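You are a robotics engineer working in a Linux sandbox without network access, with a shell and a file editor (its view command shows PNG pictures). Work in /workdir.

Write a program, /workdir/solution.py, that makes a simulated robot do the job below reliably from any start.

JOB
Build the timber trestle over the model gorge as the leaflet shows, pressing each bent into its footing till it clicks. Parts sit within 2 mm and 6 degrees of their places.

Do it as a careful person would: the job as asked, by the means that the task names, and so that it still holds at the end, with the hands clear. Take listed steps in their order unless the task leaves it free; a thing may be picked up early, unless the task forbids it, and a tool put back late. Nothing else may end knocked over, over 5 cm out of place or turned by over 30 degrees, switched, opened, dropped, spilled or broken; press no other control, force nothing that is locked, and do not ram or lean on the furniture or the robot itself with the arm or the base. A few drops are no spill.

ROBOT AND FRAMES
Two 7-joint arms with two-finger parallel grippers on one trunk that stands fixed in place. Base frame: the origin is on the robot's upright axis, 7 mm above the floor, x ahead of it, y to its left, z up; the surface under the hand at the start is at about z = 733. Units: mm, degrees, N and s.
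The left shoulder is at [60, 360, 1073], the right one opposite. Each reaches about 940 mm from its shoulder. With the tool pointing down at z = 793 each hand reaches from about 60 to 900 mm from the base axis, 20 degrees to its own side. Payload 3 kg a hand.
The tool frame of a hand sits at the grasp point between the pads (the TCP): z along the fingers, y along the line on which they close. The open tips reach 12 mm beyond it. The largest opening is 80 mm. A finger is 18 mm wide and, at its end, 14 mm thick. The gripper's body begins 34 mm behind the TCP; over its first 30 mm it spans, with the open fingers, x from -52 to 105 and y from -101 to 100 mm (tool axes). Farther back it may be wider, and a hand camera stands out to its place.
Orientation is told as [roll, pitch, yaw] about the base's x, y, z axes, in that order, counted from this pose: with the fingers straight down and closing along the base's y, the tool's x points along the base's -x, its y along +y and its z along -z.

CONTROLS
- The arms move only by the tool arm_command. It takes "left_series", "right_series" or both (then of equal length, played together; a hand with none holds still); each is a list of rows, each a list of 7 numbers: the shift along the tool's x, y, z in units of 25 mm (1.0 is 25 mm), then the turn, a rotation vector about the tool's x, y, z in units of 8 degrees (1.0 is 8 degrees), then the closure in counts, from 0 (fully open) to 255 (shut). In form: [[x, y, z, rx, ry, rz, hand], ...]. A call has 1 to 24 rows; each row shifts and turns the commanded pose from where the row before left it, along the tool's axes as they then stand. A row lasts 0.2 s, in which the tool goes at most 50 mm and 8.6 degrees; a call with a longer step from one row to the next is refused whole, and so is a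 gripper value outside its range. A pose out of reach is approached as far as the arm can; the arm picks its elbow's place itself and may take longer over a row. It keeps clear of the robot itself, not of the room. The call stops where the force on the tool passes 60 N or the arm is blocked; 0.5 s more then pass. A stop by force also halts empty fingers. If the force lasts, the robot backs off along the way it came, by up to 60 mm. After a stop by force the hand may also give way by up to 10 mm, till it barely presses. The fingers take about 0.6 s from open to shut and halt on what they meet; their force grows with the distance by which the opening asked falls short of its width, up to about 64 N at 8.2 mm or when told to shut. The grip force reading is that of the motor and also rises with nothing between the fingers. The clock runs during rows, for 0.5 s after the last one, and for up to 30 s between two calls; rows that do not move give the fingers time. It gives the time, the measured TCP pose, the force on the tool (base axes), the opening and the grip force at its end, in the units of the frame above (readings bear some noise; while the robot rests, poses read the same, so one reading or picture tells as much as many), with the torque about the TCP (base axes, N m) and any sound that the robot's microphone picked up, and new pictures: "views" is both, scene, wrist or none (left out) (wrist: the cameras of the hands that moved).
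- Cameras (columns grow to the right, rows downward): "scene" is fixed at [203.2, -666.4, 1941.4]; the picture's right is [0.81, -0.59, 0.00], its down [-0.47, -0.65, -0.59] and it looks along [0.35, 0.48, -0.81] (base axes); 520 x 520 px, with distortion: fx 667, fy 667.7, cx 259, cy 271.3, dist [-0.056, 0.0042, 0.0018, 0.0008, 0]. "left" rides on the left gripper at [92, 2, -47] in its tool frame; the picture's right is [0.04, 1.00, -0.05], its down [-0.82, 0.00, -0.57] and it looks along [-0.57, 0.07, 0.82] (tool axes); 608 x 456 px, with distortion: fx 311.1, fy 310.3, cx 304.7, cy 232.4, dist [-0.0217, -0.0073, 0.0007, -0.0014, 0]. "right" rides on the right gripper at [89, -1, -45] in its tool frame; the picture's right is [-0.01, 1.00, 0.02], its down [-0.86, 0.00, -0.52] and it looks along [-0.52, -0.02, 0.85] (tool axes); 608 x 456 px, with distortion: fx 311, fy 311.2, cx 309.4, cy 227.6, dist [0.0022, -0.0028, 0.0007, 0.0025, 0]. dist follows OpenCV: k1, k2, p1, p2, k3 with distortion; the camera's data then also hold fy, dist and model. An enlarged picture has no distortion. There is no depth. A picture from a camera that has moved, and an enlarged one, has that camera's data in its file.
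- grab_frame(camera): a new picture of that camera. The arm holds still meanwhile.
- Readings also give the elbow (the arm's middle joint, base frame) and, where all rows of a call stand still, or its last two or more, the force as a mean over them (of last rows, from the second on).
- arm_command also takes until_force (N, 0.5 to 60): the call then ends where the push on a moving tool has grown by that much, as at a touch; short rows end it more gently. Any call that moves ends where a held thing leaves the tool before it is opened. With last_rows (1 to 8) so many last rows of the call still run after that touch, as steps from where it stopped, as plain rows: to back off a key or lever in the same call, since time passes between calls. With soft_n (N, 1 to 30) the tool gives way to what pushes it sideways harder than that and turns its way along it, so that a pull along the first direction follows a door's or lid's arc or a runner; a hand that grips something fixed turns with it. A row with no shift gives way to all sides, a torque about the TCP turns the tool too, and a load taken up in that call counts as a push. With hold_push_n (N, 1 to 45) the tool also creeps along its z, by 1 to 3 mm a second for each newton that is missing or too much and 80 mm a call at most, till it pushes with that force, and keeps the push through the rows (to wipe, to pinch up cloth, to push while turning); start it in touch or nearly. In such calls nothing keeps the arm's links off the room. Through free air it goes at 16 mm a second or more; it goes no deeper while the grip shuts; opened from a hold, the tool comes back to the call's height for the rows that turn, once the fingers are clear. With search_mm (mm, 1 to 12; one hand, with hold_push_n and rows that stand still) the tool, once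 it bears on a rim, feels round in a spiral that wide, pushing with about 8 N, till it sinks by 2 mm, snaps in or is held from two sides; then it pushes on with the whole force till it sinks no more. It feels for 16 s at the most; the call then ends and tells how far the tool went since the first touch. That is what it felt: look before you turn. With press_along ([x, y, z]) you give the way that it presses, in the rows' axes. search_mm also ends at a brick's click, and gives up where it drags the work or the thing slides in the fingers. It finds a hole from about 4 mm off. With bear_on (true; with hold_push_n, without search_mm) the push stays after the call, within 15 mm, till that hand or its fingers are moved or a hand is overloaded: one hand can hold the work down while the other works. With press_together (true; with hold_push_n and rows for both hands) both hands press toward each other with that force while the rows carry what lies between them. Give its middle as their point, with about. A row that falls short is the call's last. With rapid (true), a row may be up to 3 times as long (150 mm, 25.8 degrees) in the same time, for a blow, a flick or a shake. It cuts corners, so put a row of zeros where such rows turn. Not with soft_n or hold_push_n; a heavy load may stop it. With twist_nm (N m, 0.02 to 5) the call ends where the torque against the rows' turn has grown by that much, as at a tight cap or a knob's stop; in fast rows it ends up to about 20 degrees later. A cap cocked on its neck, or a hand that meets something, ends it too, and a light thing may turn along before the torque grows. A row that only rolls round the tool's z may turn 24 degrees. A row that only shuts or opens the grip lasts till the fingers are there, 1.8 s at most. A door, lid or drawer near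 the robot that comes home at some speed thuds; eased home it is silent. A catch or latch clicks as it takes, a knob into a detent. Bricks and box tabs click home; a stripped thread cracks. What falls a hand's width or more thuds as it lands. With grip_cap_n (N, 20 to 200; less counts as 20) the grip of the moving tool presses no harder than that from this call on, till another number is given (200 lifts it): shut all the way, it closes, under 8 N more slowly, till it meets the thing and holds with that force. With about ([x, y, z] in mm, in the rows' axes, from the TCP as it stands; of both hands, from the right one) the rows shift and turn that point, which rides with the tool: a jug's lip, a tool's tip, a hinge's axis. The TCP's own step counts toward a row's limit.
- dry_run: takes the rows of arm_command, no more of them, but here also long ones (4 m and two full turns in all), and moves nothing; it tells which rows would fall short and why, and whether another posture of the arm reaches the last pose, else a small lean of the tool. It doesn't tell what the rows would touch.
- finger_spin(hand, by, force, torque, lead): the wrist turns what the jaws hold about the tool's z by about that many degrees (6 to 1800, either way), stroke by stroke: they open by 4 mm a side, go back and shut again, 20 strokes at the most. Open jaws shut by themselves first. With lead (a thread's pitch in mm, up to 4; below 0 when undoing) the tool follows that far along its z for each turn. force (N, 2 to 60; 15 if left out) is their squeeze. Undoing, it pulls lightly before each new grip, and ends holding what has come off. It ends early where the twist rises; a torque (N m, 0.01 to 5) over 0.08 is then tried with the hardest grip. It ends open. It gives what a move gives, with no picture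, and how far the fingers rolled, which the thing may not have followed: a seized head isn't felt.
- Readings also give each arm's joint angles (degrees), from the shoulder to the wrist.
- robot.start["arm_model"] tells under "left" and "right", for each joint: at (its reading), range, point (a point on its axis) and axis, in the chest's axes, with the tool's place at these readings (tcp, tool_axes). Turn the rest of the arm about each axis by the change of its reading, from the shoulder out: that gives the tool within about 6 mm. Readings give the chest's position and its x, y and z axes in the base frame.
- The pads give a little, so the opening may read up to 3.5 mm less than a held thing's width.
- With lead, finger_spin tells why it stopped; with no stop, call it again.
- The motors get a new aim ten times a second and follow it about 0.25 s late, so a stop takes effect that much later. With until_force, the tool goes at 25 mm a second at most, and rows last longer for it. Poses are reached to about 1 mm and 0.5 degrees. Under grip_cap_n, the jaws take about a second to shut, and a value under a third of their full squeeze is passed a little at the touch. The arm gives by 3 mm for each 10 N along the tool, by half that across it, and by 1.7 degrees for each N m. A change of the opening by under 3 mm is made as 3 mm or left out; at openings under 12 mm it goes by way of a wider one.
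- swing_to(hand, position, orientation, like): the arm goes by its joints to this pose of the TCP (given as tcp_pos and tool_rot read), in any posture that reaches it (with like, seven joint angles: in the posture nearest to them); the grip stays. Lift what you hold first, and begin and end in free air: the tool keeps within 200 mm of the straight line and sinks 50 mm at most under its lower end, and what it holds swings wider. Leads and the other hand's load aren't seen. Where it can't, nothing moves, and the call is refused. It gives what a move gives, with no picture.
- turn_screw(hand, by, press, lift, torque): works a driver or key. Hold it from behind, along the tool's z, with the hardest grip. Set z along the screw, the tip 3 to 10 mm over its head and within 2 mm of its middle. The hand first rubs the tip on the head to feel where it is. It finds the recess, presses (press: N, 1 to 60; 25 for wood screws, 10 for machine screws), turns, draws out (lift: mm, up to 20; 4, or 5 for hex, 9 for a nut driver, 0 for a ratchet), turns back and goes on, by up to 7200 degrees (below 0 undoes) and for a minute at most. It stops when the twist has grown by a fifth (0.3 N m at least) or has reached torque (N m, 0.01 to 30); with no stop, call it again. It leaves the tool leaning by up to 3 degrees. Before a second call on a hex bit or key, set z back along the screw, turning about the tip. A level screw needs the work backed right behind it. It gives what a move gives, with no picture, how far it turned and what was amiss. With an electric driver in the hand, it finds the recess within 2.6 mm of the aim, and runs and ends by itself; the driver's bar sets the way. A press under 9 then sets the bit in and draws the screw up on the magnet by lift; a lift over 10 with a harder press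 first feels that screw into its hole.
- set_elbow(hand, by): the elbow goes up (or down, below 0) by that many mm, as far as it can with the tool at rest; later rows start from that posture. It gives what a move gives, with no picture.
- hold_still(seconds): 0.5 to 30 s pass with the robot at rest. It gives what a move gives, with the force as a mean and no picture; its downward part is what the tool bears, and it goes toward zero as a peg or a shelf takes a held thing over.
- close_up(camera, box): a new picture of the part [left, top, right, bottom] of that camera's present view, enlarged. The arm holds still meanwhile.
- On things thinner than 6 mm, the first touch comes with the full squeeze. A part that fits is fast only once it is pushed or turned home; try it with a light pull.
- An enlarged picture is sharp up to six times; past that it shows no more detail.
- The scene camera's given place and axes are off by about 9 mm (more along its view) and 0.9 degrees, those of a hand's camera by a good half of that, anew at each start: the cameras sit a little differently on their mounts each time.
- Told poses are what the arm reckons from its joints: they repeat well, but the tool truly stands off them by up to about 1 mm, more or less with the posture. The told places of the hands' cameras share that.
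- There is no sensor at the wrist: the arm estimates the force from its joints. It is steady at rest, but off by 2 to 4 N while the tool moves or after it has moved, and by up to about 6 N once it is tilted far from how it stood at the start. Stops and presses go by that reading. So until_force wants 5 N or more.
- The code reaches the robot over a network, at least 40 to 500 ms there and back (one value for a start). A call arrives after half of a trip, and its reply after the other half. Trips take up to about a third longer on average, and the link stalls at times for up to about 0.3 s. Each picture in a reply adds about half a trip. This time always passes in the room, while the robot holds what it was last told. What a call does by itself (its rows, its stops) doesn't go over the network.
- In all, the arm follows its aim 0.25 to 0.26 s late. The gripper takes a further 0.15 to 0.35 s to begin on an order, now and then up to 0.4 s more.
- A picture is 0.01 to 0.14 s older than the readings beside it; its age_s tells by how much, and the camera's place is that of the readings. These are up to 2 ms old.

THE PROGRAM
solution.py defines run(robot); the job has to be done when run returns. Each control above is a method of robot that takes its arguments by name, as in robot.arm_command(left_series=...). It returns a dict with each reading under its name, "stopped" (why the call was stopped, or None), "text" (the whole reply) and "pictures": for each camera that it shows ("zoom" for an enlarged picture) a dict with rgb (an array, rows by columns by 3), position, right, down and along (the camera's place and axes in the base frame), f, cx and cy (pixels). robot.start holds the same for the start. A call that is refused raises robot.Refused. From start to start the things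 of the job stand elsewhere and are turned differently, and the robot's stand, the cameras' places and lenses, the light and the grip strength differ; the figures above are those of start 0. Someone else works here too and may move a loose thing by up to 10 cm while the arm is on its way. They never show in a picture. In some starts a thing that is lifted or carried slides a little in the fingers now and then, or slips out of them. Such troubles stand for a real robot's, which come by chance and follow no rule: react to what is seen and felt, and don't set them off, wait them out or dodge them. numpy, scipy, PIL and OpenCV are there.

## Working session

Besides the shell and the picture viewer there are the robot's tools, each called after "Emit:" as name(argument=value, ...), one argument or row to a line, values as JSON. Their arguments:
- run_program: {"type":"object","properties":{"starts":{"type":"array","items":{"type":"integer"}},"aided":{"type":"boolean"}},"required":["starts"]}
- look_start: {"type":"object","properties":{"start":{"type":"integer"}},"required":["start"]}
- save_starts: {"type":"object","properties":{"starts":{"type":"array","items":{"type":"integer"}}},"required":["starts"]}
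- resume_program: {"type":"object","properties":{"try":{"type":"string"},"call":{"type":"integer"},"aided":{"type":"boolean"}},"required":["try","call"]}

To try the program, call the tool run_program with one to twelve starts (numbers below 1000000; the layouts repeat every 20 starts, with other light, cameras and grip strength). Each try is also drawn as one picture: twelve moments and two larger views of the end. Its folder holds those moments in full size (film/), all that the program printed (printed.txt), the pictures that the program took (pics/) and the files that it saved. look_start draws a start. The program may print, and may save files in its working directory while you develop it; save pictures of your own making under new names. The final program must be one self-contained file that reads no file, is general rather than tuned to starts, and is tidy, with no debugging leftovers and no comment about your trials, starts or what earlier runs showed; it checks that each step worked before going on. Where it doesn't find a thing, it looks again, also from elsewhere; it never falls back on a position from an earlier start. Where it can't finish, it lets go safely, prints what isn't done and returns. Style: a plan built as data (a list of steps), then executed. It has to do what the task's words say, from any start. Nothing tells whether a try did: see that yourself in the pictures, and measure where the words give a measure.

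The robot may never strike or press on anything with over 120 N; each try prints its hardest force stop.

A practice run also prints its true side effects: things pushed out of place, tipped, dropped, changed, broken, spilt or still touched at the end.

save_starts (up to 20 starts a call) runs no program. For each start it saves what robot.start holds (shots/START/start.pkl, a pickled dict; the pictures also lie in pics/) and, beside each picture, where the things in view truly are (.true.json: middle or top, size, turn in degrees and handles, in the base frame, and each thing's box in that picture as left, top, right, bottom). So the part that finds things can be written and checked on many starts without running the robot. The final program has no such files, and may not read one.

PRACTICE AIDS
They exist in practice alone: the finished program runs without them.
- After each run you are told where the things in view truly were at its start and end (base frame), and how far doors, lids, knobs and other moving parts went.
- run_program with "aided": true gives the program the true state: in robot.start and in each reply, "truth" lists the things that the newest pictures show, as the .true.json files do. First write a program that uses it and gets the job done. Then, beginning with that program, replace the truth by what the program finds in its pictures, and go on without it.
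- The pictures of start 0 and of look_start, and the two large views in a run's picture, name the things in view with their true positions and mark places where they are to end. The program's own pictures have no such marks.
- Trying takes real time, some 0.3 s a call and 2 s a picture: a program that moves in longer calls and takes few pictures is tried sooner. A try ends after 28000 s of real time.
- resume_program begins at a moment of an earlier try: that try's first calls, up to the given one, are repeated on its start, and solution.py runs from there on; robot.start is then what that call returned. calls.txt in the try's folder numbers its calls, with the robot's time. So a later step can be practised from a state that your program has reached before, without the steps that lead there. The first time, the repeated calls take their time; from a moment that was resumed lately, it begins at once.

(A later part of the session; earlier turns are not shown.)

```bash
cd /workdir && cat src/70_survey.py
```

```text
# ---------------------------------------------------------------- the plan

@dataclass
class Step:
    """An action on a part whose place is given in the gorge's frame. There it sinks `depth` into a slot or over a peg."""
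    action: str
    part: str
    place: tuple
    depth: float
    clicks: bool = False

    def __str__(self):
        y = self.place[1]
        return f"{self.action} the {self.part} {'on the left' if y > 0 else 'on the right' if y < 0 else 'in the middle'}"


def make_plan(barrels):
    """The leaflet's steps; barrels are the (x, y) at which its view from above shows them.

    Before them, loose parts that the growing trestle would shut in are moved clear; after them, its top is checked.
    """
    steps = [
        Step("fit", "tall bent", (0, 0, 12), 4.5, clicks=True),
        *[Step("fit", "medium bent", (0, y, 26), 4.5, clicks=True) for y in (-50, 50)],
        *[Step("fit", "short bent", (0, y, 46), 4.5, clicks=True) for y in (-100, 100)],
        *[Step("fit", "abutment", (0, y, 66), 4.5) for y in (139, -139)],
        *[Step("fit", "stringer", (0, y, 84), 3.5) for y in (100, 0, -100)],
        Step("fit", "track", (0, 0, 93), 3.0),
        *[Step("fit", "platform", (x, y, 84), 3.5) for x, y in barrels],
    ]
    last = {step.part: step for step in steps}
    return [*[replace(last[part], action="clear") for part in ("track", "abutment", "stringer", "platform")],
            *steps, *[replace(step, action="check") for step in steps[-3:]]]


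class Setback(Exception):
    """Something did not work; the step may be tried again."""


class Failure(Exception):
    """The job cannot be finished."""


# ---------------------------------------------------------------- measuring the gorge and the cameras

@dataclass
class Sighting:
    """The pose of a gorge of the usual scale in a camera, and the pose of that camera as it was told."""
    arm: Arm
    told: np.ndarray
    seen_as: np.ndarray
    weight: float


def reconcile(sightings, arms):
    """The gorge's pose and scale that agree best with the sightings. Corrects the cameras' mounts to match."""
    first = sightings[0].told @ sightings[0].seen_as
    pivot = np.array([0, 0, 35])

    def unpack(values):
        return (pose(first[:3, 3] + values[:3]) @ turned(z=heading(first) + values[3]), USUAL_SCALE + values[4] / 100,
                {arm: nudged(np.eye(4), six) for arm, six in zip(arms, values[5:].reshape(2, 6))})

    def misfits(values):
        at, scale, corrections = unpack(values)
        rows = [values[4:] / np.r_[3, [3, 3, 8, 0.5, 0.5, 0.5] * 2]]
        for one in sightings:
            expected = inverse(one.told @ corrections[one.arm]) @ at
            offset = apply(one.seen_as, pivot * USUAL_SCALE) * scale / USUAL_SCALE - apply(expected, pivot * scale)
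            turn = spin_of(one.seen_as[:3, :3] @ expected[:3, :3].T)
            rows.append(one.weight * np.r_[offset, turn] / (0.35, 0.35, 0.7, 0.25, 0.25, 0.08))
        return np.concatenate(rows)

    at, scale, corrections = unpack(least_squares(misfits, np.zeros(17), loss="soft_l1", f_scale=1.5).x)
    for arm in arms:
        arm.correction = corrections[arm]
    return at, scale


def spot_gorge(view, middle, half, yaws, slack):
    """The pose in which a gorge of the usual scale fits the picture best, and its score."""
    shape = gorge_shape(USUAL_SCALE)
    ray = unit(middle - view.at[:3, 3])
    places = np.concatenate([grid(middle + depth * ray, (*half[:2], 0), 1.5 * slack)
                             for depth in np.arange(-half[2], half[2] + 1, 5 * slack)])
    green = cv2.blur(view.likeness(*COLOURS["grass"]), (round(view.f / 6),) * 2)
    guesses = Search(shape, USUAL_SCALE * GRASS, "grass", [view]).find(
        [turned(z=yaw) for yaw in yaws], places[view.read(green, places) > 0.2], slack, (1.5, 1.5, 3, 0.2, 0.2, 0.6))
    fits = [fit_pose(shape, [view], guess, (2.5, 2.5, 5, 0.7, 0.7, 1), (2.5, 2, 1.5, 1, 0.7, 0.5), tries=6)
            for guess in guesses]
    return max(((at, fit.score) for at, fit in fits), key=lambda found: found[1], default=(None, 0))


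# ---------------------------------------------------------------- looking round

# The left hand's views, which the right one mirrors. For calibrating: the y on the gorge that the camera faces,
# and the tool's yaw, pitch and roll. For surveying: where the camera stands and what it faces, in the gorge's frame.
CALIBRATION_VIEWS = ((30, -45, 14, 0), (-100, 0, 0, 0), (30, 0, -10, -22), (30, 40, -15, 0), (180, 0, 0, 0),
                     (30, 0, 0, 0), (30, -20, 10, 15))
SURVEY_VIEWS = (((-190, 90, 370), (-30, 170, 0)), ((-170, 340, 370), (-30, 250, 0)), ((60, 260, 370), (0, 150, 0)))


class Surveyor:
    """Moves the hands through free air and finds out where things are."""

    def __init__(self, robot):
        self.clicks = []
        self.left, self.right = self.arms = [Arm(robot, name, self.clicks) for name in ("left", "right")]
        self.busy = set(self.arms)
        self.site = None
        self.sightings = []

    def travel(self, arm, target, load=None, but=None):
        """Go up, across and down to the target, as high as the hand and its load (points, tool axes) need."""
        self.make_room(arm)
        self.busy.add(arm)
        return arm.go(*self.route(arm, target, load, but), step=45 if load is None else 25, rest=3)

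    def route(self, arm, target, load=None, but=None):
        height = max(arm.aim[2, 3], target[2, 3])
        if self.site:
            points = np.r_[finger_points(round(arm.opening)), body_points(arm), np.zeros((1, 3)) if load is None else load]
            relief = self.site.relief(but)
            np.maximum(np.maximum(relief.heights, self.site.clutter.heights), self.site.point(0, 0, 76)[2], relief.heights)
            height = max(height, *(T[2, 3] + 12 - relief.clearance(apply(T, points), 7) for T in arm.line(arm.aim, target, 10)))
        corners = [shift(z=height - T[2, 3]) @ T for T in (arm.aim, target) if height - T[2, 3] > 1]
        return [*corners, target]

    def make_room(self, arm=None):
        """Take every arm but this one off to its own side."""
        for other in self.busy - {arm}:
            other.go(*self.route(other, tool_pose((330, 500 * other.side, 1070))))
            self.busy.discard(other)

    def free_air(self, arm, tool):
        hand = apply(tool, np.r_[body_points(arm), finger_points(FULL_OPENING)])
        return not self.site or (self.site.ground.clearance(hand, 14) > 35 and self.site.clutter.clearance(hand, 14) > 0)

    def look(self, arm, tools, points=None):
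        """A picture of the points from the first of the tool poses that the arm gets to."""
        arm.set_opening(FULL_OPENING)
        for tool in tools:
            if self.free_air(arm, tool) and arm.reaches(tool) and arm.can_follow(tool) and self.travel(arm, tool):
                break
        return arm.shoot(points)

    def look_from(self, arm, eye, target, points=None):
        tools = (tool for retreat in arm.retreats(eye) for tool in arm.view_poses(eye + retreat, target)[:8:4])
        return self.look(arm, tools, points)

    def find_gorge(self):
        for x, y in ((700, 0), (700, 250), (700, -250), (520, 0)):
            arm, middle = self.left if y >= 0 else self.right, np.array([x, y, 750])
            view = self.look_from(arm, middle + (-200, 0, 365), middle + (40, 0, 0))
            at, score = spot_gorge(view, middle, (170, 280, 40), np.arange(-20, 21, 2), 2)
            if score > 0.4:
                self.sightings = [Sighting(arm, view.told, inverse(view.at) @ at, 0.2)]
                self.left.grey = self.right.grey = view.grey
                self.site = Site(*reconcile(self.sightings, self.arms))
                if self.calibrate(self.left) and self.calibrate(self.right):
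                    return
        raise Failure("the gorge was not found")

    def calibrate(self, arm):
        """Look at the gorge from several sides, to learn where it is and how the camera sits on this hand."""
        greys = []
        for y, yaw, pitch, roll in CALIBRATION_VIEWS:
            site = self.site
            tool = arm.facing(site.point(0, arm.side * y, 30), 250, arm.side * yaw, pitch, arm.side * roll)
            view = self.look(arm, (pose(retreat) @ tool for retreat in arm.retreats(tool[:3, 3])),
                             apply(site.at, site.scale * RIMS * (2.2, 1.1, 1)))
            middle = view.at[:3, 3] + (site.at[:3, 3] - view.at[:3, 3]) * USUAL_SCALE / site.scale
            at, score = spot_gorge(view, middle, (15, 15, 18), heading(site.at) + np.arange(-3, 4), 1.2)
            if score > 0.6:
                self.sightings.append(Sighting(arm, view.told, inverse(view.at) @ at, score ** 2))
                self.site = Site(*reconcile(self.sightings, self.arms))
                greys.append(np.median(view.read(view.tones(0.7), apply(at, USUAL_SCALE * RIMS)), 0))
                arm.grey = np.median(greys, 0)
            if len(greys) == 5:
                break
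        return len(greys) >= 4

    def read_leaflet(self):
        """Notes where the leaflet stands, and returns the places of the barrels in its view from above."""
        site, shape = self.site, leaflet_shape(1.0)
        for arm, eye in ((self.right, (-80, -60, 340)), (self.left, (-60, 20, 320)), (self.right, (-150, -150, 400))):
            view = self.look_from(arm, site.point(*eye), site.point(170, -40, 40))
            places = np.concatenate([grid(site.point(170, 0, z), (130, 200, 0), 6) for z in range(-26, 7, 8)])
            guesses = Search(shape, apply(PLAN_VIEW, PLAN_SCALE * GRASS * (1, 1, 0)), "grass", [view]).find(
                [turned(z=yaw) for yaw in range(-20, 21, 2)], places, 4, (3, 3, 4, 0, 0, 1), 2)
            for guess in guesses:
                at, fit = fit_pose(shape, [view], guess, (4, 4, 6, 0.1, 0.3, 1), (6, 4, 3, 2), tries=6)
                ends = [[(x, y) for x in (-29, 29)] for y in (50, -50)]
                red = np.array([[view.read(view.tones(1.2)[..., 1], apply(
                    at @ PLAN_VIEW, PLAN_SCALE * grid((x, y, 0), (5, 5, 0), 1))).max() for x, y in pair] for pair in ends])
                if fit.score > 0.7 and np.ptp(red, axis=1).min() > 0.12:
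                    eye = view.at[:3, 3]
                    scale = (site.table + SHEET_FOOT - eye[2]) / (at[2, 3] - eye[2])
                    site.add_leaflet(pose(eye + scale * (at[:3, 3] - eye), at[:3, :3]), scale)
                    return [pair[k] for pair, k in zip(ends, red.argmax(1))]
        raise Failure("the leaflet could not be read")

    def survey(self, wanted=None, turn=0):
        """Look over the whole table. Each turn looks from other places."""
        site, views = self.site, []
        for arm in sorted(self.arms, key=lambda arm: arm not in self.busy):
            for eye, target in SURVEY_VIEWS:
                eye, target = (site.point(x, arm.side * y, z) for x, y, z in (eye, target))
                views.append(self.look_from(arm, eye + apply(turned(z=130 * turn), (50 * (turn > 0), 0, 0)), target))
        site.find_parts(views, site.point(-20, 0), (380, 580), wanted)
        return views

    def views_round(self, points, count, turn=0):
        """Enlarged pictures of the points from up to three sides."""
        middle = (points.min(0) + points.max(0)) / 2
        arm = max(self.arms, key=lambda arm: arm.side * middle[1] + 300 * (arm in self.busy))
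        height = max(self.site.table + 290, middle[2] + 200) - middle[2]
        return [self.look_from(arm, middle + apply(turned(z=35 * turn), (x, arm.side * y, height)), middle, points)
                for x, y in ((-110, -70), (-50, 140), (70, 30))[:count]]

    def inspect(self, part, turn):
        """Look closely at where a part is believed to be, and find the loose parts there anew."""
        site, middle, half = self.site, part.middle, part.kind.shape.radius + part.doubt
        points = block(2 * half, 2 * half, site.table, max(site.table + 40, middle[2]), middle).reshape(-1, 3)
        found = site.find_parts(self.views_round(points, 3, turn), middle, (half, half), part.kind)
        for other in found:
            other.sure = (other.kind.colour == part.kind.colour and part.doubt == NEAR and other.fit.score > 0.55 - 0.03 * turn
                          and np.abs(other.middle - middle)[:2].max() < half - 5)
        if not any(other.kind is part.kind and (other.sure or part.doubt == FAR) for other in found):
            site.mistaken.append(part)

    def locate(self, kind, count=1):
        """The loose parts of a kind whose poses are known from close by; at least that many."""
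        site = self.site
        for turn in range(7 + count):
            if len(sure := [part for part in site.loose(kind) if part.sure]) >= count:
                return sure
            part = max((part for part in site.loose(kind) if not part.sure), key=site.belief, default=None)
            if part and turn - count not in (2, 5):
                self.inspect(part, turn)
            else:
                self.survey(kind, turn + 1)
        raise Failure(f"a loose {kind.name} was not found")

    def follow_board(self):
        """Look whether the board has slid."""
        site = self.site
        views = self.views_round(apply(site.at, site.gorge.corners), 2)
        at, fit = fit_pose(site.gorge, views, site.at, (3, 3, 0, 0, 0, 0.8), (4, 2.5, 1.5, 1), site.covers()[1:], tries=25)
        say('   board', fit.values[:6], round(fit.score, 2))
        if fit.score > 0.5 and np.any(np.greater(gap(at, site.at), (1.5, 0.4))):
            site.move(at)

    def align(self, view, but):
        """Correct a picture's pose by the gorge and what is built on it."""
        site = self.site
        pivot, covers = site.at @ shift(z=60), [*site.covers(but)[1:], (but.kind.hull, but.at, 1.5)]
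        things = [(site.gorge, site.at), *[(part.kind.shape, part.at) for part in site.parts if part.built and part is not but]]
        sights = [(view, shape, [cover for cover in [(site.gorge, site.at, -0.4), *covers] if cover[1] is not at])
                  for shape, at in things]

        def camera(values):
            return pivot @ inverse(nudged(pivot, values)) @ view.at

        fit = fit_edges(sights, lambda values: [inverse(camera(values)) @ at for _, at in things],
                        (0.8, 0.8, 0.6, 0.12, 0.12, 0.2), (2.2, 1.5, 1, 0.7, 0.5), np.zeros(6), 200)
        say('     align', fit.values, round(fit.score, 2), sum(fit.counts))
        if fit.score > 0.4:
            view.at, view.wobble = camera(fit.values), 0.05

    def watch(self, arm, part):
        """The other arm, brought to where its camera sees the part under this hand from a second side."""
        other, middle = self.left if arm is self.right else self.right, part.middle
        if other in self.busy:
            return other
        shape, covers = part.kind.shape, [*self.site.covers(part), (hand_shape(arm, round(arm.opening)), arm.at, 2.0)]
        telling = np.flatnonzero(shape.lengths < 120)[::3]
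        own = unit((arm.at @ arm.mount)[:3, 3] - middle)
        forearm = np.linspace(apply(arm.at, (0, 0, -WRIST_LENGTH)), arm.shoulder, 12)

        def outlook(eye):
            points = apply(part.at, shape.points[shape.edges_seen(apply(inverse(part.at), eye), telling)])
            hidden = np.any([cover.hides(apply(inverse(at), eye), apply(inverse(at), points), grow) for cover, at, grow in covers], 0)
            return np.sum(~hidden) * (min(np.linalg.norm(np.cross(unit(eye - middle), own)), 0.7) - (eye - middle)[0] / 2000)

        def clear(tool):
            hand = hand_shape(other, FULL_OPENING)
            return (hand.distance(apply(inverse(tool) @ arm.at, body_points(arm))).min() > 50
                    and hand.distance(apply(inverse(tool), forearm)).min() > 140)

        ways = [apply(turned(z=-other.side * azimuth) @ turned(y=rise), (-1, 0, 0))
                for azimuth in range(10, 101, 15) for rise in (30, 42)]
        ways.sort(key=lambda way: -outlook(middle + 400 * way))
        tools = (tool for way in ways for distance in (370, 420, 480) for tool in other.view_poses(middle + distance * way, middle)[:2])
        for tool in tools:
            if all(map(clear, other.line(other.aim, tool))) and self.free_air(other, tool) and other.can_follow(tool):
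                self.busy.add(other)
                other.set_opening(FULL_OPENING)
                say('   watcher', apply(inverse(self.site.at), (tool @ other.mount)[:3, 3]), other.attitude(tool))
                if other.go(*self.route(other, tool), rest=4):
                    return other
        raise Setback("the other hand cannot get a view of it")

    def views_under(self, arm, part):
        """Aligned pictures of a part in or under a hand: by that hand and, end by end, by the other."""
        other = self.watch(arm, part)
        skin = part.kind.skin[np.argsort(part.kind.skin[:, 1])]
        views = [other.shoot(apply(part.at, piece), 16) for piece in np.array_split(skin, int(np.ptp(skin[:, 1]) / 110) + 1)[::2]]
        for view in views:
            view.covers.append((hand_shape(arm, round(arm.opening)), arm.at, 1.5))
        views.append(arm.shoot(apply(part.at, skin.clip(-80, 80)), 25))
        for view in views:
            self.align(view, part)
        return views
```

```bash
cd /workdir && cat src/80_build.py; cat dev/rec.py
```

```text
# ---------------------------------------------------------------- building

# Shifts with which a part is offered to its place, one after the other.
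OFFERS = ((0, 0), (0, 0), (0, 0), (0.7, 0), (-0.7, 0), (0, 0.7), (0, -0.7))


class Builder(Surveyor):
    """Takes the parts and builds them in."""

    def __init__(self, robot):
        super().__init__(robot)
        self.plan, self.failed_takes = [], []
        self.held = None

    # Taking, carrying and setting down

    def first_possible(self, grasps):
        """The cheapest of the grasps that the arm can go through with. Those like a failed one cost more."""
        for grasp in grasps:
            grasp.price += sum(20 * np.all(np.less(gap(grasp.take, take), (3, 12))) for take in self.failed_takes)
        for grasp in sorted(grasps, key=lambda grasp: grasp.price):
            above = shift(z=100) @ grasp.take
            self.make_room(grasp.arm)
            if grasp.arm.can_follow(above, grasp.take, above, shift(z=40) @ grasp.put, shift(z=-8) @ grasp.put):
                say('  GRASP', grasp.part.kind.name, grasp.arm.name, round(grasp.price), 'rough' * grasp.rough, 'from', grasp.part.middle.round(), round(lean(grasp.part.at)), grasp.arm.attitude(grasp.take).round(), grasp.arm.attitude(grasp.put).round(), round(grasp.width), round(grasp.opening - grasp.width), 'to', grasp.goal[:3, 3].round(), round(lean(grasp.goal)))
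                return grasp
            say('     dry run failed', round(grasp.price))
        return None

    def look_again(self, grasp):
        """From just above a part, check that it is still there and refine its pose."""
        arm, part, kind, covers = grasp.arm, grasp.part, grasp.part.kind, self.site.covers(grasp.part)
        arm.set_opening(FULL_OPENING)
        for rise in (50, 100, 160):
            self.travel(arm, shift(z=rise) @ grasp.take)
            view = arm.shoot(part.corners, 12)
            if view.sees(apply(part.at, kind.core), covers).mean() > 0.2:
                turn = np.degrees(1 / kind.shape.radius)
                at, fit = fit_part(kind, [view], part.at, (1, 1, 0.3, 0.2 * turn, 0.2 * turn, turn),
                                   (2.5, 1.5, 1, 0.6), covers, tries=3)
                say('   pregrasp', rise, fit.values[:6], round(fit.score, 2))
                if fit.score < 0.45:
                    part.doubt = FAR
                    raise Setback("it is no longer where it was")
                part.at = at
                return

    def pick(self, grasp):
        arm = grasp.arm
        grasp.part.sure = False
        self.look_again(grasp)
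        take = grasp.take
        way = unit((0, 0, 1) - take[2, 1] * take[:3, 1])
        arm.set_opening(grasp.opening)
        arm.settle(pose(22 * way) @ take)
        self.failed_takes.append(take)
        if not arm.go(pose(20 * way) @ take, take, step=4, rest=1, until_force=9):
            arm.go(pose(50 * way) @ arm.aim)
            raise Setback("the fingers met something")
        arm.move_fingers(0)
        say('   closed', apply(inverse(take), arm.at[:3, 3]), arm.opening, round(grasp.width, 1), arm.force)
        grasp.usual_hold = grasp.hold = grasp.hold @ pose(apply(inverse(take), arm.at[:3, 3]) * (1, 0, 1))
        if not grasp.holds() or not arm.go(shift(z=14) @ arm.aim, step=4, until_force=18):
            arm.move_fingers(max(grasp.opening, arm.opening + 2 * RELEASE_GAP))
            arm.go(pose(50 * way) @ arm.aim, step=15)
            raise Setback("it did not come up with the fingers")
        self.failed_takes.pop()
        self.held = grasp
        self.check_hold()

    def check_hold(self):
        """Keeps track of the carried part; if it is gone, it will be looked for below the hand."""
        grasp = self.held
        grasp.part.at = grasp.arm.at @ inverse(grasp.hold)
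        if grasp.arm.stopped:
            grasp.arm.move_fingers(0)
        if not grasp.holds():
            grasp.part.doubt = FAR
            raise Setback("it slipped in the fingers")

    def carry(self, rise):
        """Bring the part over its goal, with room to spare in case it turns in the fingers."""
        grasp, part = self.held, self.held.part
        load = apply(inverse(grasp.hold), part.kind.skin)
        load = np.concatenate([apply(turned(y=angle), load) for angle in (-6, 6)])
        for _ in range(3):
            arrived = self.travel(grasp.arm, shift(z=rise + part.kind.shape.radius / 10) @ grasp.put, load, part)
            self.check_hold()
            if arrived:
                return
        raise Setback("the way was blocked")

    def release(self):
        grasp, arm = self.held, self.held.arm
        self.held, grasp.part.at = None, arm.at @ inverse(grasp.hold)
        arm.move_fingers(max(grasp.width, arm.opening) + 2 * RELEASE_GAP)
        arm.follow([shift(z=rise) @ arm.aim for rise in (3, 8, 14, 22, 34, 50)])

    def set_down(self):
        """Put the part on the table."""
        grasp = self.held
        self.carry(12)
        grasp.arm.settle(shift(z=10) @ grasp.put)
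        grasp.arm.lower(grasp.put, 6)
        say('   set down', grasp.arm.at[:3, 3] - grasp.put[:3, 3], grasp.arm.opening)
        self.release()
        grasp.part.askew = False

    def let_go(self):
        """Lower whatever the hand still has onto a free spot, however it hangs in the fingers."""
        grasp = self.held
        if grasp is None or grasp.arm.opening < 1.5:
            self.held = None
            return
        arm, relief = grasp.arm, self.site.relief(grasp.part)
        tools = [(price, goal @ grasp.hold) for price, goal in resting_goals(self.site, relief, grasp.part)]
        tools = [(price + arm.effort(tool) + crowding(self.site, relief, arm, tool, [(0, grasp.width)])[0], tool)
                 for price, tool in tools]
        load = apply(inverse(grasp.hold), grasp.part.kind.skin)
        upright = tool_pose(free_spot(self.site, relief, grasp.part.kind) + (0, 0, max(FINGER_TIP, load[:, 2].max())))
        _, tool = min([*tools, (DEAREST, upright)], key=lambda option: option[0])
        self.travel(arm, shift(z=30) @ tool, load + (0, 0, 15), grasp.part)
        arm.lower(tool, 6)
        self.release()
        grasp.part.doubt = NEAR

    # Building in

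    def see_hold(self):
        """Measure where the part in the fingers is against the gorge, and so how it is held."""
        self.check_hold()
        grasp, arm, part, kind = self.held, self.held.arm, self.held.part, self.held.part.kind
        views, covers = self.views_under(arm, part), self.site.covers(part)
        turn = np.degrees(1 / min(kind.shape.radius, 50))

        def fit_held(hold):
            return fit_part(kind, views, arm.at @ inverse(hold), (1.5, 0.7, 1.5, 0.6 * turn, 2 * turn, 0.8 * turn),
                            (3, 2, 1.2, 0.7, 0.5), covers, pivot=arm.at @ shift(z=PAD_MIDDLE))

        at, fit = fit_held(grasp.usual_hold)
        slides = np.random.default_rng(0).normal(size=(50, 6)) * (1, 0, 0.6, 0, turn, 0) * np.c_[np.linspace(1.5, 7, 50)]
        holds = [*(roll @ grasp.hold for roll in kind.rolls), *(grasp.hold @ nudged(np.eye(4), slide) for slide in slides)]
        for k, hold in enumerate(holds):
            if fit.score < 0.72 - 0.004 * k:
                other_at, other = fit_held(hold)
                if other.score > max(fit.score + 0.05, 0.48) and other.evidence > fit.evidence:
                    at, fit, grasp.usual_hold = other_at, other, inverse(other_at) @ arm.at
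                    say('     slid', k, round(fit.score, 2))
        say('   in hand', (D := inverse(arm.at) @ at @ grasp.hold)[:3, 3], spin_of(D), np.round(fit.scores, 2), fit.counts, 'off', at[:3, 3] - grasp.goal[:3, 3], spin_of(at @ inverse(grasp.goal)))
        if fit.score < 0.42:
            raise Setback("it cannot be made out in the fingers")
        part.at, grasp.hold = at, inverse(at) @ arm.at

    def line_up(self, height):
        """Bring the part to a height over its goal, as the cameras see the two."""
        grasp, arm = self.held, self.held.arm
        for _ in range(4):
            before = grasp.put
            self.see_hold()
            if np.all(np.less(gap(shift(z=height) @ grasp.put, arm.at), (1.5, 1))) and gap(before, grasp.put)[0] < 0.6:
                return
            room, _ = crowding(self.site, self.site.relief(grasp.part), arm, shift(z=1.5) @ grasp.put, [(0, grasp.width + 2)])
            if arm.effort(grasp.put, 718) + room == np.inf:
                raise Setback("it has slid too far in the fingers")
            if gap(grasp.put, arm.at)[1] > 4:
                self.carry(height + 6)
            else:
                arm.settle(shift(z=height) @ grasp.put)

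    def seat(self, step):
        """Lower the part until it has gone into its place, and let go of it."""
        grasp, arm, depth = self.held, self.held.arm, step.depth * self.site.scale
        self.carry(depth + 8)
        clicks = len(self.clicks)
        for offer in OFFERS:
            self.line_up(depth + 2)
            target = shift(*offer) @ grasp.put
            arm.lower(target, 6)
            say('   touch', arm.at[:3, 3] - target[:3, 3], spin_of(arm.at @ inverse(target)), arm.force, len(self.clicks) - clicks)
            if depth - 2.2 < arm.at[2, 3] - target[2, 3] < depth + 1:
                arm.lower(target, 11)
                say('   again', arm.at[:3, 3] - target[:3, 3], spin_of(arm.at @ inverse(target)), arm.force, len(self.clicks) - clicks)
            if step.clicks and len(self.clicks) > clicks:
                break
            self.see_hold()
            if np.all(np.less(grasp.part.misfit(grasp.goal, 30), (1.3, depth - 1.3))):
                break
            arm.go(shift(z=depth + 3) @ arm.aim, step=2)
            arm.settle(shift(z=depth + 2) @ grasp.put)
        else:
            raise Setback("it does not go in")
        self.release()

    def press_home(self, grasp):
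        """Press on the top of a bent with the shut fingers, held straight down."""
        top = apply(grasp.goal, (0, 0, grasp.part.kind.shape.high[2] + FINGER_TIP))
        options = [(arm, tool_pose(top, heading(grasp.goal) + yaw)) for arm in self.arms for yaw in (0, 180)]
        arm, tool = min(options, key=lambda one: one[0].effort(one[1]) + 8 * (one[0] is not grasp.arm) + gap(one[1], one[0].aim)[1] / 30)
        arm.set_opening(0)
        self.travel(arm, shift(z=12) @ tool)
        arm.settle(shift(z=4) @ tool)
        arm.press(tool)
        arm.go(shift(z=45) @ arm.aim, step=12)
        return arm

    def check_place(self, part, goal, arm):
        """Look from two sides whether a part under that hand sits in its place."""
        turn = np.degrees(1 / part.kind.shape.radius)
        arm.move_fingers(FULL_OPENING)
        part.at, part.fit = fit_part(part.kind, self.views_under(arm, part), goal, (1, 1, 1, turn, turn, turn),
                                     (2.5, 1.5, 0.8, 0.5), self.site.covers(part), 8)
        part.askew = True
        say('   CHECK', part.fit.values[:6], np.round(part.fit.scores, 2), np.round(part.misfit(goal), 2))
        if part.fit.score < 0.4 or np.any(np.greater([*part.misfit(goal), gap(part.at, goal)[1]], (1.5, 1.5, 5))):
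            raise Setback("it does not sit right")

    # The actions of the plan. Each returns whether its step is done.

    def clear(self, step):
        """Move the loose parts of a kind to a free spot, if the trestle would later keep the hands from them."""
        site, kind = self.site, self.site.kinds[step.part]
        fits = [other for other in self.plan if other.action == "fit"]
        standing = [Part(site.kinds[other.part], site.place(other)) for other in fits[:fits.index(replace(step, action="fit"))]]

        def near(part):
            return min(np.linalg.norm((part.middle - other.middle)[:2]) for other in standing) < 150

        if not site.lacks(kind) and all(part.fit.score > 0.6 and not near(part) for part in site.loose(kind)):
            return True
        for part in filter(near, self.locate(kind, kind.count)):
            later = min((grasp.price for grasp in plan_moves(site, self.arms, part, site.place(step), standing)), default=DEAREST)
            if grasp := self.first_possible(plan_detours(site, site.relief(part), self.arms, part, later - 10)):
                self.pick(grasp)
                self.set_down()
                return False
        return True

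    def fit(self, step):
        """Take a part of the right kind and build it in; if need be, first put it where it is easier to take."""
        site, goal = self.site, self.site.place(step)
        parts = self.locate(site.kinds[step.part])
        grasp = self.first_possible([grasp for part in parts for grasp in plan_moves(site, self.arms, part, goal)])
        if not grasp:
            for part in parts:
                part.sure = False
            raise Setback("no hand can take it")
        self.pick(grasp)
        if gap(grasp.goal, goal)[0] > 1:
            self.set_down()
            return False
        clicks = len(self.clicks)
        self.seat(step)
        for _ in range(2):
            if step.clicks and len(self.clicks) == clicks:
                self.press_home(grasp)
        if not step.clicks:
            self.check_place(grasp.part, grasp.goal, grasp.arm)
        elif len(self.clicks) == clicks:
            grasp.part.askew = True
            raise Setback("it did not click")
        grasp.part.at, grasp.part.built = grasp.goal, True
        return True

    def check(self, step):
        """Look whether a part still sits in its place, and fit it anew if not."""
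        goal = self.site.place(step)
        part = next((part for part in self.site.parts if part.built and gap(part.at, goal)[0] < 1), None)
        if part is None:
            return self.fit(step)
        tool = tool_pose(goal[:3, 3] + (0, 0, 80), heading(goal), -8)
        arm = min(self.arms, key=lambda arm: arm.effort(tool))
        self.travel(arm, tool)
        place, part.built = part.at, False
        self.check_place(part, place, arm)
        part.at, part.built = place, True
        return True

    def execute(self, step):
        say('STEP', step)
        for _ in range(12):
            try:
                if getattr(self, step.action)(step):
                    return
            except Setback as setback:
                print(f"Setback ({step}): {setback}.")
                self.let_go()
                self.follow_board()
        raise Failure(f"it was not possible to {step}")

    def build(self):
        self.find_gorge()
        say('gorge', self.site.at[:3, 3], heading(self.site.at), self.site.scale, [round(s.weight ** .5, 2) for s in self.sightings])
        self.plan = make_plan(self.read_leaflet())
        self.site.find_clutter(self.survey())
        while self.plan:
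            self.execute(self.plan[0])
            del self.plan[0]


def run(robot):
    builder = Builder(robot)
    try:
        builder.build()
        print("The trestle is built.")
    except (Failure, robot.Refused) as failure:
        print(f"Stopped: {failure}. Not done: {'; '.join(map(str, builder.plan)) or 'the whole trestle'}.")
        builder.let_go()
    builder.make_room()

# ---- development recorder (not part of the final program)
import pickle as _pk, time as _time
np.set_printoptions(precision=2,suppress=True,linewidth=200)
_LIMIT=3600;_OUT=[];_LOG=[];_TXT=[];_B=[];_T0=_time.time()
def say(*a): _TXT.append(f'[{len(_LOG):3} {_time.time()-_T0:4.0f}] '+' '.join(map(str,a)))
_print=print
def print(*a): say('!!',*a);_print(*a)
_shoot=Arm.shoot
def _rec_shoot(self,*a,**k):
    b=self.at;v=_shoot(self,*a,**k);s=_B[0].site
    _LOG.append(dict(arm=self.name,told=v.told,f=v.f,centre=v.centre,at=self.at,opening=self.opening,correction=self.correction,grey=v.grey,fits=[],truth=_TR[-1],
        site=s and (s.at,s.scale,s.leaflet and s.leaflet.solids,[(p.kind.name,p.at,p.built) for p in s.parts])))
    v.number=len(_LOG)
    return v
Arm.shoot=_rec_shoot
_fit_edges=fit_edges
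def fit_edges(sights,poses_of,*a,**k):
    f=_fit_edges(sights,poses_of,*a,**k)
    for (v,shape,_),T in zip(sights,poses_of(f.values)):
        if hasattr(v,'number'): _LOG[v.number-1]['fits'].append((shape.radius,T,f.score))
    return f
_init=Surveyor.__init__
def _rec_init(self,robot): _B.append(self);_init(self,robot)
Surveyor.__init__=_rec_init
_follow=Arm.follow;_note=Arm.note
def _rec_note(self,reply):
    _note(self,reply);self.text=reply['text'];self.joints=[reply[n+'_joint angles'] for n in ('left','right')],[reply[n+'_elbow'] for n in ('left','right')];self.heard=' '.join(l for l in self.text.splitlines() if l.startswith('heard'))
Arm.note=_rec_note
def _rec_follow(self,poses,**o):
    if _time.time()-_T0>_LIMIT and not _OUT: _OUT.append(1);raise Failure('DEV TIME LIMIT')
    r=_follow(self,poses,**o)
    if self.stopped and 'as was asked' not in self.stopped or not self.stopped and (gap(self.at,poses[-1])[0]>6 and len(poses)>2) or self.heard and 'snap' not in self.heard or 'short' in self.text:
        say('   ** MOVE',self.name,self.stopped,self.heard,self.at[:3,3],poses[-1][:3,3],self.attitude(poses[-1]),self.force,self.opening,self.joints if self.stopped else '',[l for l in self.text.splitlines() if 'short' in l])
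    return r
Arm.follow=_rec_follow
_find=Site.find_parts
def _rec_find(self,*a,**k):
    r=_find(self,*a,**k);say('   found',*[f'{p.kind.name[:5]}{p.middle.round().astype(int).tolist()}L{lean(p.at):.0f}:{p.fit.score:.2f}' for p in r]);return r
Site.find_parts=_rec_find
_run=run
_TR=[None]
class _Proxy:
    def __init__(s,r): s.r=r
    def __getattr__(s,n): return getattr(s.r,n)
    def close_up(s,**k):
        x=s.r.close_up(**k);_TR.append(x.get('truth'));return x
def run(robot):
    robot=_Proxy(robot)
    try: _run(robot)
    finally:
        s=_B[0].site
        _pk.dump(dict(views=_LOG,truth=robot.start.get('truth'),extra=None,clutter=s and s.clutter.heights[::3,::3].astype(np.float16)),open('log.pkl','wb'))
        say('cpu',_time.process_time());open('log.txt','w').write('\n'.join(_TXT)+'\n')
```

```bash
cd /workdir; cat dev/lg.sh; cat dev/tools.py; cat dev/ov.py; cat dev/tr.py; cat dev/t20.py; cat dev/sub.py; ls runs | tail -30; nproc
```

```text
#!/bin/sh
# lg.sh RUNDIR_OR_START FROM TO : compact log between picture numbers
d=$(ls -d /workdir/runs/*_start$1 2>/dev/null | tail -1); [ -z "$d" ] && d=$1
grep -v -e 'dry run' -e settle -e align -e '  press' $d/log.txt | sed 's/  */ /g; s/\[ /[/g; s/ \]/]/g' | awk -v a=${2:-0} -v b=${3:-9999} '{n=substr($1,2)+0; if(n>=a&&n<=b)print}' | cut -c1-${4:-220}
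import glob,pickle,sys,os
from PIL import Image
for _f in sorted(glob.glob('/workdir/src/*.py')): exec(compile(open(_f).read(),_f,'exec'))
np.set_printoptions(precision=2,suppress=True,linewidth=170)
def load(f,corr=np.eye(4)):
    p=pickle.load(open(f,'rb')); v=View(p,corr); v.p=p; v.name=os.path.basename(f)[:-4]; return v
def draw(v,items,up=1,gain=None,covers=()):
    im=v.rgb.astype(np.float32); im=np.clip(255*(im*(gain or 230/np.percentile(im,99.5))/255)**.7,0,255).astype(np.uint8)
    im=cv2.resize(im,None,fx=up,fy=up,interpolation=cv2.INTER_CUBIC)
    for k,(sh,T) in enumerate(items):
        i,px,n=visible_edges(v,sh,inverse(v.at)@T,covers)
        for u in np.round((px+.5)*up-.5).astype(int): im[u[1],u[0]]=[(255,0,255),(0,255,255),(255,255,0),(0,255,0)][k%4]
    return im
def mont(ims,c=3,s=1,out='/tmp/m.png'):
    ims=[cv2.resize(i,None,fx=s,fy=s,interpolation=cv2.INTER_AREA) if s!=1 else i for i in ims]
    h=max(i.shape[0] for i in ims);w=max(i.shape[1] for i in ims);c=min(c,len(ims))
    W=np.zeros((h*((len(ims)+c-1)//c),w*c,3),np.uint8)
    for k,i in enumerate(ims): W[h*(k//c):h*(k//c)+i.shape[0],w*(k%c):w*(k%c)+i.shape[1]]=i
    Image.fromarray(W).save(out)
def shapefit(sights,makers,P,sig,poses_of,leeway,reaches):
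    """sights: (view,key,covers); makers[key](P)->(solids,drawn); P dict; sig dict of free params"""
    names=list(sig); lw=np.r_[leeway,[sig[n] for n in names]]; n0=len(leeway); x=np.zeros(len(lw))
    def PP(x): return {**P,**{n:P[n]+d for n,d in zip(names,x[n0:])}}
    for reach in reaches:
        shapes={k:Shape(*m(PP(x))) for k,m in makers.items()}; F=[]
        for (v,k,cov),T in zip(sights,poses_of(x[:n0])):
            i,px,nn=visible_edges(v,shapes[k],T,cov)
            w=max(2,reach*v.f/apply(T,shapes[k].middle)[2])
            if w<7 and len(i): m=lone_edges(px,nn);i,px,nn=i[m],px[m],nn[m]
            o,s=edge_offsets(v,px,nn,w) if len(i) else np.zeros((2,0,3))
            F.append((v,k,shapes[k].samples[i],nn,(px*nn).sum(1)[:,None]+o,s**2/(s**2+.07**2)*np.sqrt(s/(s[:,:1]+1e-9)),np.full(len(i),w)))
        goal,trust,width=(np.concatenate([f[j] for f in F]) for j in (4,5,6))
        def lines(x):
            C={k:np.concatenate([s.reshape(-1,3) for s in m(PP(x))[0]]) for k,m in makers.items()};out=[]
            for f,T in zip(F,poses_of(x[:n0])):
                S=f[2];a=C[f[1]][S[:,0].astype(int)];b=C[f[1]][S[:,1].astype(int)]
                out.append((f[0].flat(apply(T,a+S[:,2:]*(b-a)))*f[3]).sum(1))
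            return np.concatenate(out)
        here=lines(x);J=np.array([(lines(x+1e-3*r)-here)*1e3 for r in np.diag(lw)]).T;ch=np.zeros(len(lw));rows=np.arange(len(here))
        for share in (.7,.5,.35,.25,.2,.2):
            e=goal-(here+J@ch)[:,None];W=trust/(1+(e/(share*width[:,None]+.2))**2)**2;pk=W.argmax(1);w=W[rows,pk]/(.25*width+.8)**2
            N=J.T@(J*w[:,None])+np.eye(len(lw));ch=np.linalg.solve(N,J.T@(w*(goal[rows,pk]-here))-x/lw)
        x=x+ch*lw
    e=e[rows,pk];sp=np.sqrt(np.diag(np.linalg.inv(N)))*lw
    print('med|e|',np.array([np.median(np.abs(q)) if len(q) else -1 for q in np.split(e,np.cumsum([len(f[2]) for f in F])[:-1])]))
    print(' '.join(f'{n}={PP(x)[n]:.2f}'+(f'(~{s:.2f})' if s>.05 else '') for n,s in zip(names,sp[n0:])))
    return x[:n0],PP(x)
class Run:
    def __init__(s,d):
        s.d=sorted(glob.glob(f'/workdir/runs/*_start{d}'))[-1] if isinstance(d,int) else d
        L=pickle.load(open(s.d+'/log.pkl','rb'));s.log=L['views'];s.truth=L['truth'];s.extra=L['extra']
        s.files=sorted(glob.glob(s.d+'/pics/*_zoom.png'),key=lambda f:int(os.path.basename(f).split('_')[0]))
    def view(s,n,corr=None):
        "n counts from 1"
        e=s.log[n-1];T=e['told']
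        v=View(dict(rgb=np.array(Image.open(s.files[n-1]).convert('RGB')),f=e['f'],cx=e['centre'][0]+.5,cy=e['centre'][1]+.5,position=T[:3,3],right=T[:3,0],down=T[:3,1],along=T[:3,2]),e['correction'] if corr is None else corr)
        v.covers.append((Shape(finger_solids(e['opening']),drawn=0),e['at'],1.0));v.e=e;v.arm=e['arm'];return v
def uniq(T):
    d={}
    for t in T: d[(t['name'],tuple(t.get('centre',t.get('top',[]))))]=t
    return [d[k] for k in sorted(d)]
def trueG(r):
    g=[t for t in r.extra if t['name']=='model gorge'][0]
    return pose((*g['centre'][:2],g['foot_top_z'][0]))@turned(z=g['yaw']+90),g['size'][0]/300
KN={'stone abutment':'abutment','fire barrel platform':'platform','stringer span':'stringer','bridge track':'track','short trestle bent':'short bent','medium trestle bent':'medium bent','tall trestle bent':'tall bent'}
def trueparts(r): return [(KN[t['name']],pose((*t['centre'][:2],t['foot_top_z'][0]))@turned(z=t['yaw']+90),t) for t in uniq(r.extra) if t['name'] in KN]
def cal(i): return pickle.load(open(f'/workdir/dev/cal{i}.pkl','rb'))
def cviews(r,c,ns):
    V=[r.view(n,c['C'][r.log[n-1]['arm']]) for n in ns]
    for v in V: v.grey=c['grey'][v.arm]
    return V
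sys.path.insert(0,'/workdir/dev');from lay import things
def trueleaf(r,i): return [t for t in r.extra+r.truth+things(i%20)+things(i%20+20) if 'leaflet' in t['name']][0]
def say(*a): print(*a)
def rview(r,n):
    v=r.view(n);v.grey=v.e['grey'];return v
def rsite(r,n):
    at,s,leaf,parts=r.log[n-1]['site'];S=Site(at,s)
    if leaf: S.leaflet=Shape(leaf,drawn=0);S.ground.add([S.leaflet],np.eye(4))
    S.parts=[Part(S.kinds[k],T,built=b) for k,T,b in parts];return S
"ov.py START cols scale n... : recorded views with their best fits (negative n: plain)"
exec(open('/workdir/dev/tools.py').read())
r=Run(int(sys.argv[1]) if sys.argv[1].isdigit() else sys.argv[1]);I=[];S=rsite(r,len(r.log))
shapes={round(s.radius,3):s for s in [S.gorge]+[k.shape for k in S.kinds.values()]}
for n in map(int,sys.argv[4:]):
    v=rview(r,abs(n));items=[]
    for rad,T,sc in sorted(v.e['fits'],key=lambda f:-f[2]) if n>0 else []:
        sh=shapes.get(round(rad,3))
        if sh and sc>.3 and all(s is not sh or np.linalg.norm(apply(v.at@T-U,sh.middle))>15 for s,U in items): items.append((sh,v.at@T))
    im=draw(v,items);cv2.putText(im,str(abs(n)),(5,25),0,.8,(255,0,0),2);I.append(im)
mont(I,int(sys.argv[2]),float(sys.argv[3]))
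"tr.py START name n... : truth of things whose name contains `name` at those pictures, with the tool pose"
exec(open('/workdir/dev/tools.py').read())
r=Run(int(sys.argv[1]) if sys.argv[1].isdigit() else sys.argv[1])
for n in map(int,sys.argv[3:]):
    e=r.log[n-1]
    print(n,e['arm'],e['at'][:3,3],round(heading(e['at']@DOWN)),round(e['opening'],1),*[f"| {t.get('centre')} y{t.get('yaw')} z{t.get('foot_top_z')} {({k:v for k,v in t.items() if k not in ('name','centre','yaw','foot_top_z','box','size','camera','top','box_px','seen','picture')})}" for t in uniq(e['truth'] or []) if sys.argv[2] in t['name']])
"offline first survey of recorded full runs"
exec(open('/workdir/dev/tools.py').read())
import time
for a in sys.argv[1:]:
    r=Run(int(a) if a.isdigit() else a)
    n0=next(n for n,e in enumerate(r.log,1) if e['site'] and e['site'][2]);site=rsite(r,n0);V=[rview(r,n) for n in range(n0,n0+6)];t0=time.time()
    r.extra=[t for n in range(n0-1,n0+6) for t in r.log[n-1]['truth']];TP=trueparts(r)
    site.find_parts(V,site.point(-20,0),(380,580))
    bad=[(n,t['centre'],t['tilt']) for n,T,t in TP if min([np.linalg.norm(p.middle-t['centre']) for p in site.parts if p.kind.name==n]+[999])>4]
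    print(a,f'{time.time()-t0:.0f}s',len(site.parts),len(TP),' '.join(f'{p.kind.name[:2]}{p.fit.score:.2f}'+(f'L{lean(p.at):.0f}' if lean(p.at)>8 else '') for p in site.parts),bad,flush=True)
def sub(f,a,b):
    import glob
    f=glob.glob('/workdir/src/%s*.py'%f)[0] if f.isdigit() else f
    s=open(f).read();assert s.count(a)==1,(f,s.count(a),a);open(f,'w').write(s.replace(a,b))
def between_(f,a,b,new):
    "replace from the start of a up to (not including) b"
    import glob
    f=glob.glob('/workdir/src/%s*.py'%f)[0] if f.isdigit() else f
    s=open(f).read();assert s.count(a)==1,(f,s.count(a),a);i=s.index(a);j=s.index(b,i+1) if b else len(s);open(f,'w').write(s[:i]+new+s[j:])
011_start54
011_start55
011_start57
011_start58
011_start59
012_start2
013_start0
013_start2
013_start5
013_start7
014_start0
015_start0
016_start0
017_start0
018_start0
018_start2
018_start5
018_start7
019_start1
019_start10
019_start12
019_start13
019_start14
019_start16
019_start18
019_start3
019_start4
019_start7
019_start8
019_start9
2
```

```bash
cd /workdir && for s in 9 12; do echo == $s; cat runs/019_start$s/log.txt | cut -c1-260 | head -30; ls runs/019_start$s/pics | wc -l; done
```

```text
== 9
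[ 40  176] !! Stopped: the gorge was not found. Not done: the whole trestle.
[ 40  177] cpu 19.774378336
86
== 12
[ 18   66] !! Stopped: the gorge was not found. Not done: the whole trestle.
[ 18   68] cpu 5.883172887
42
```

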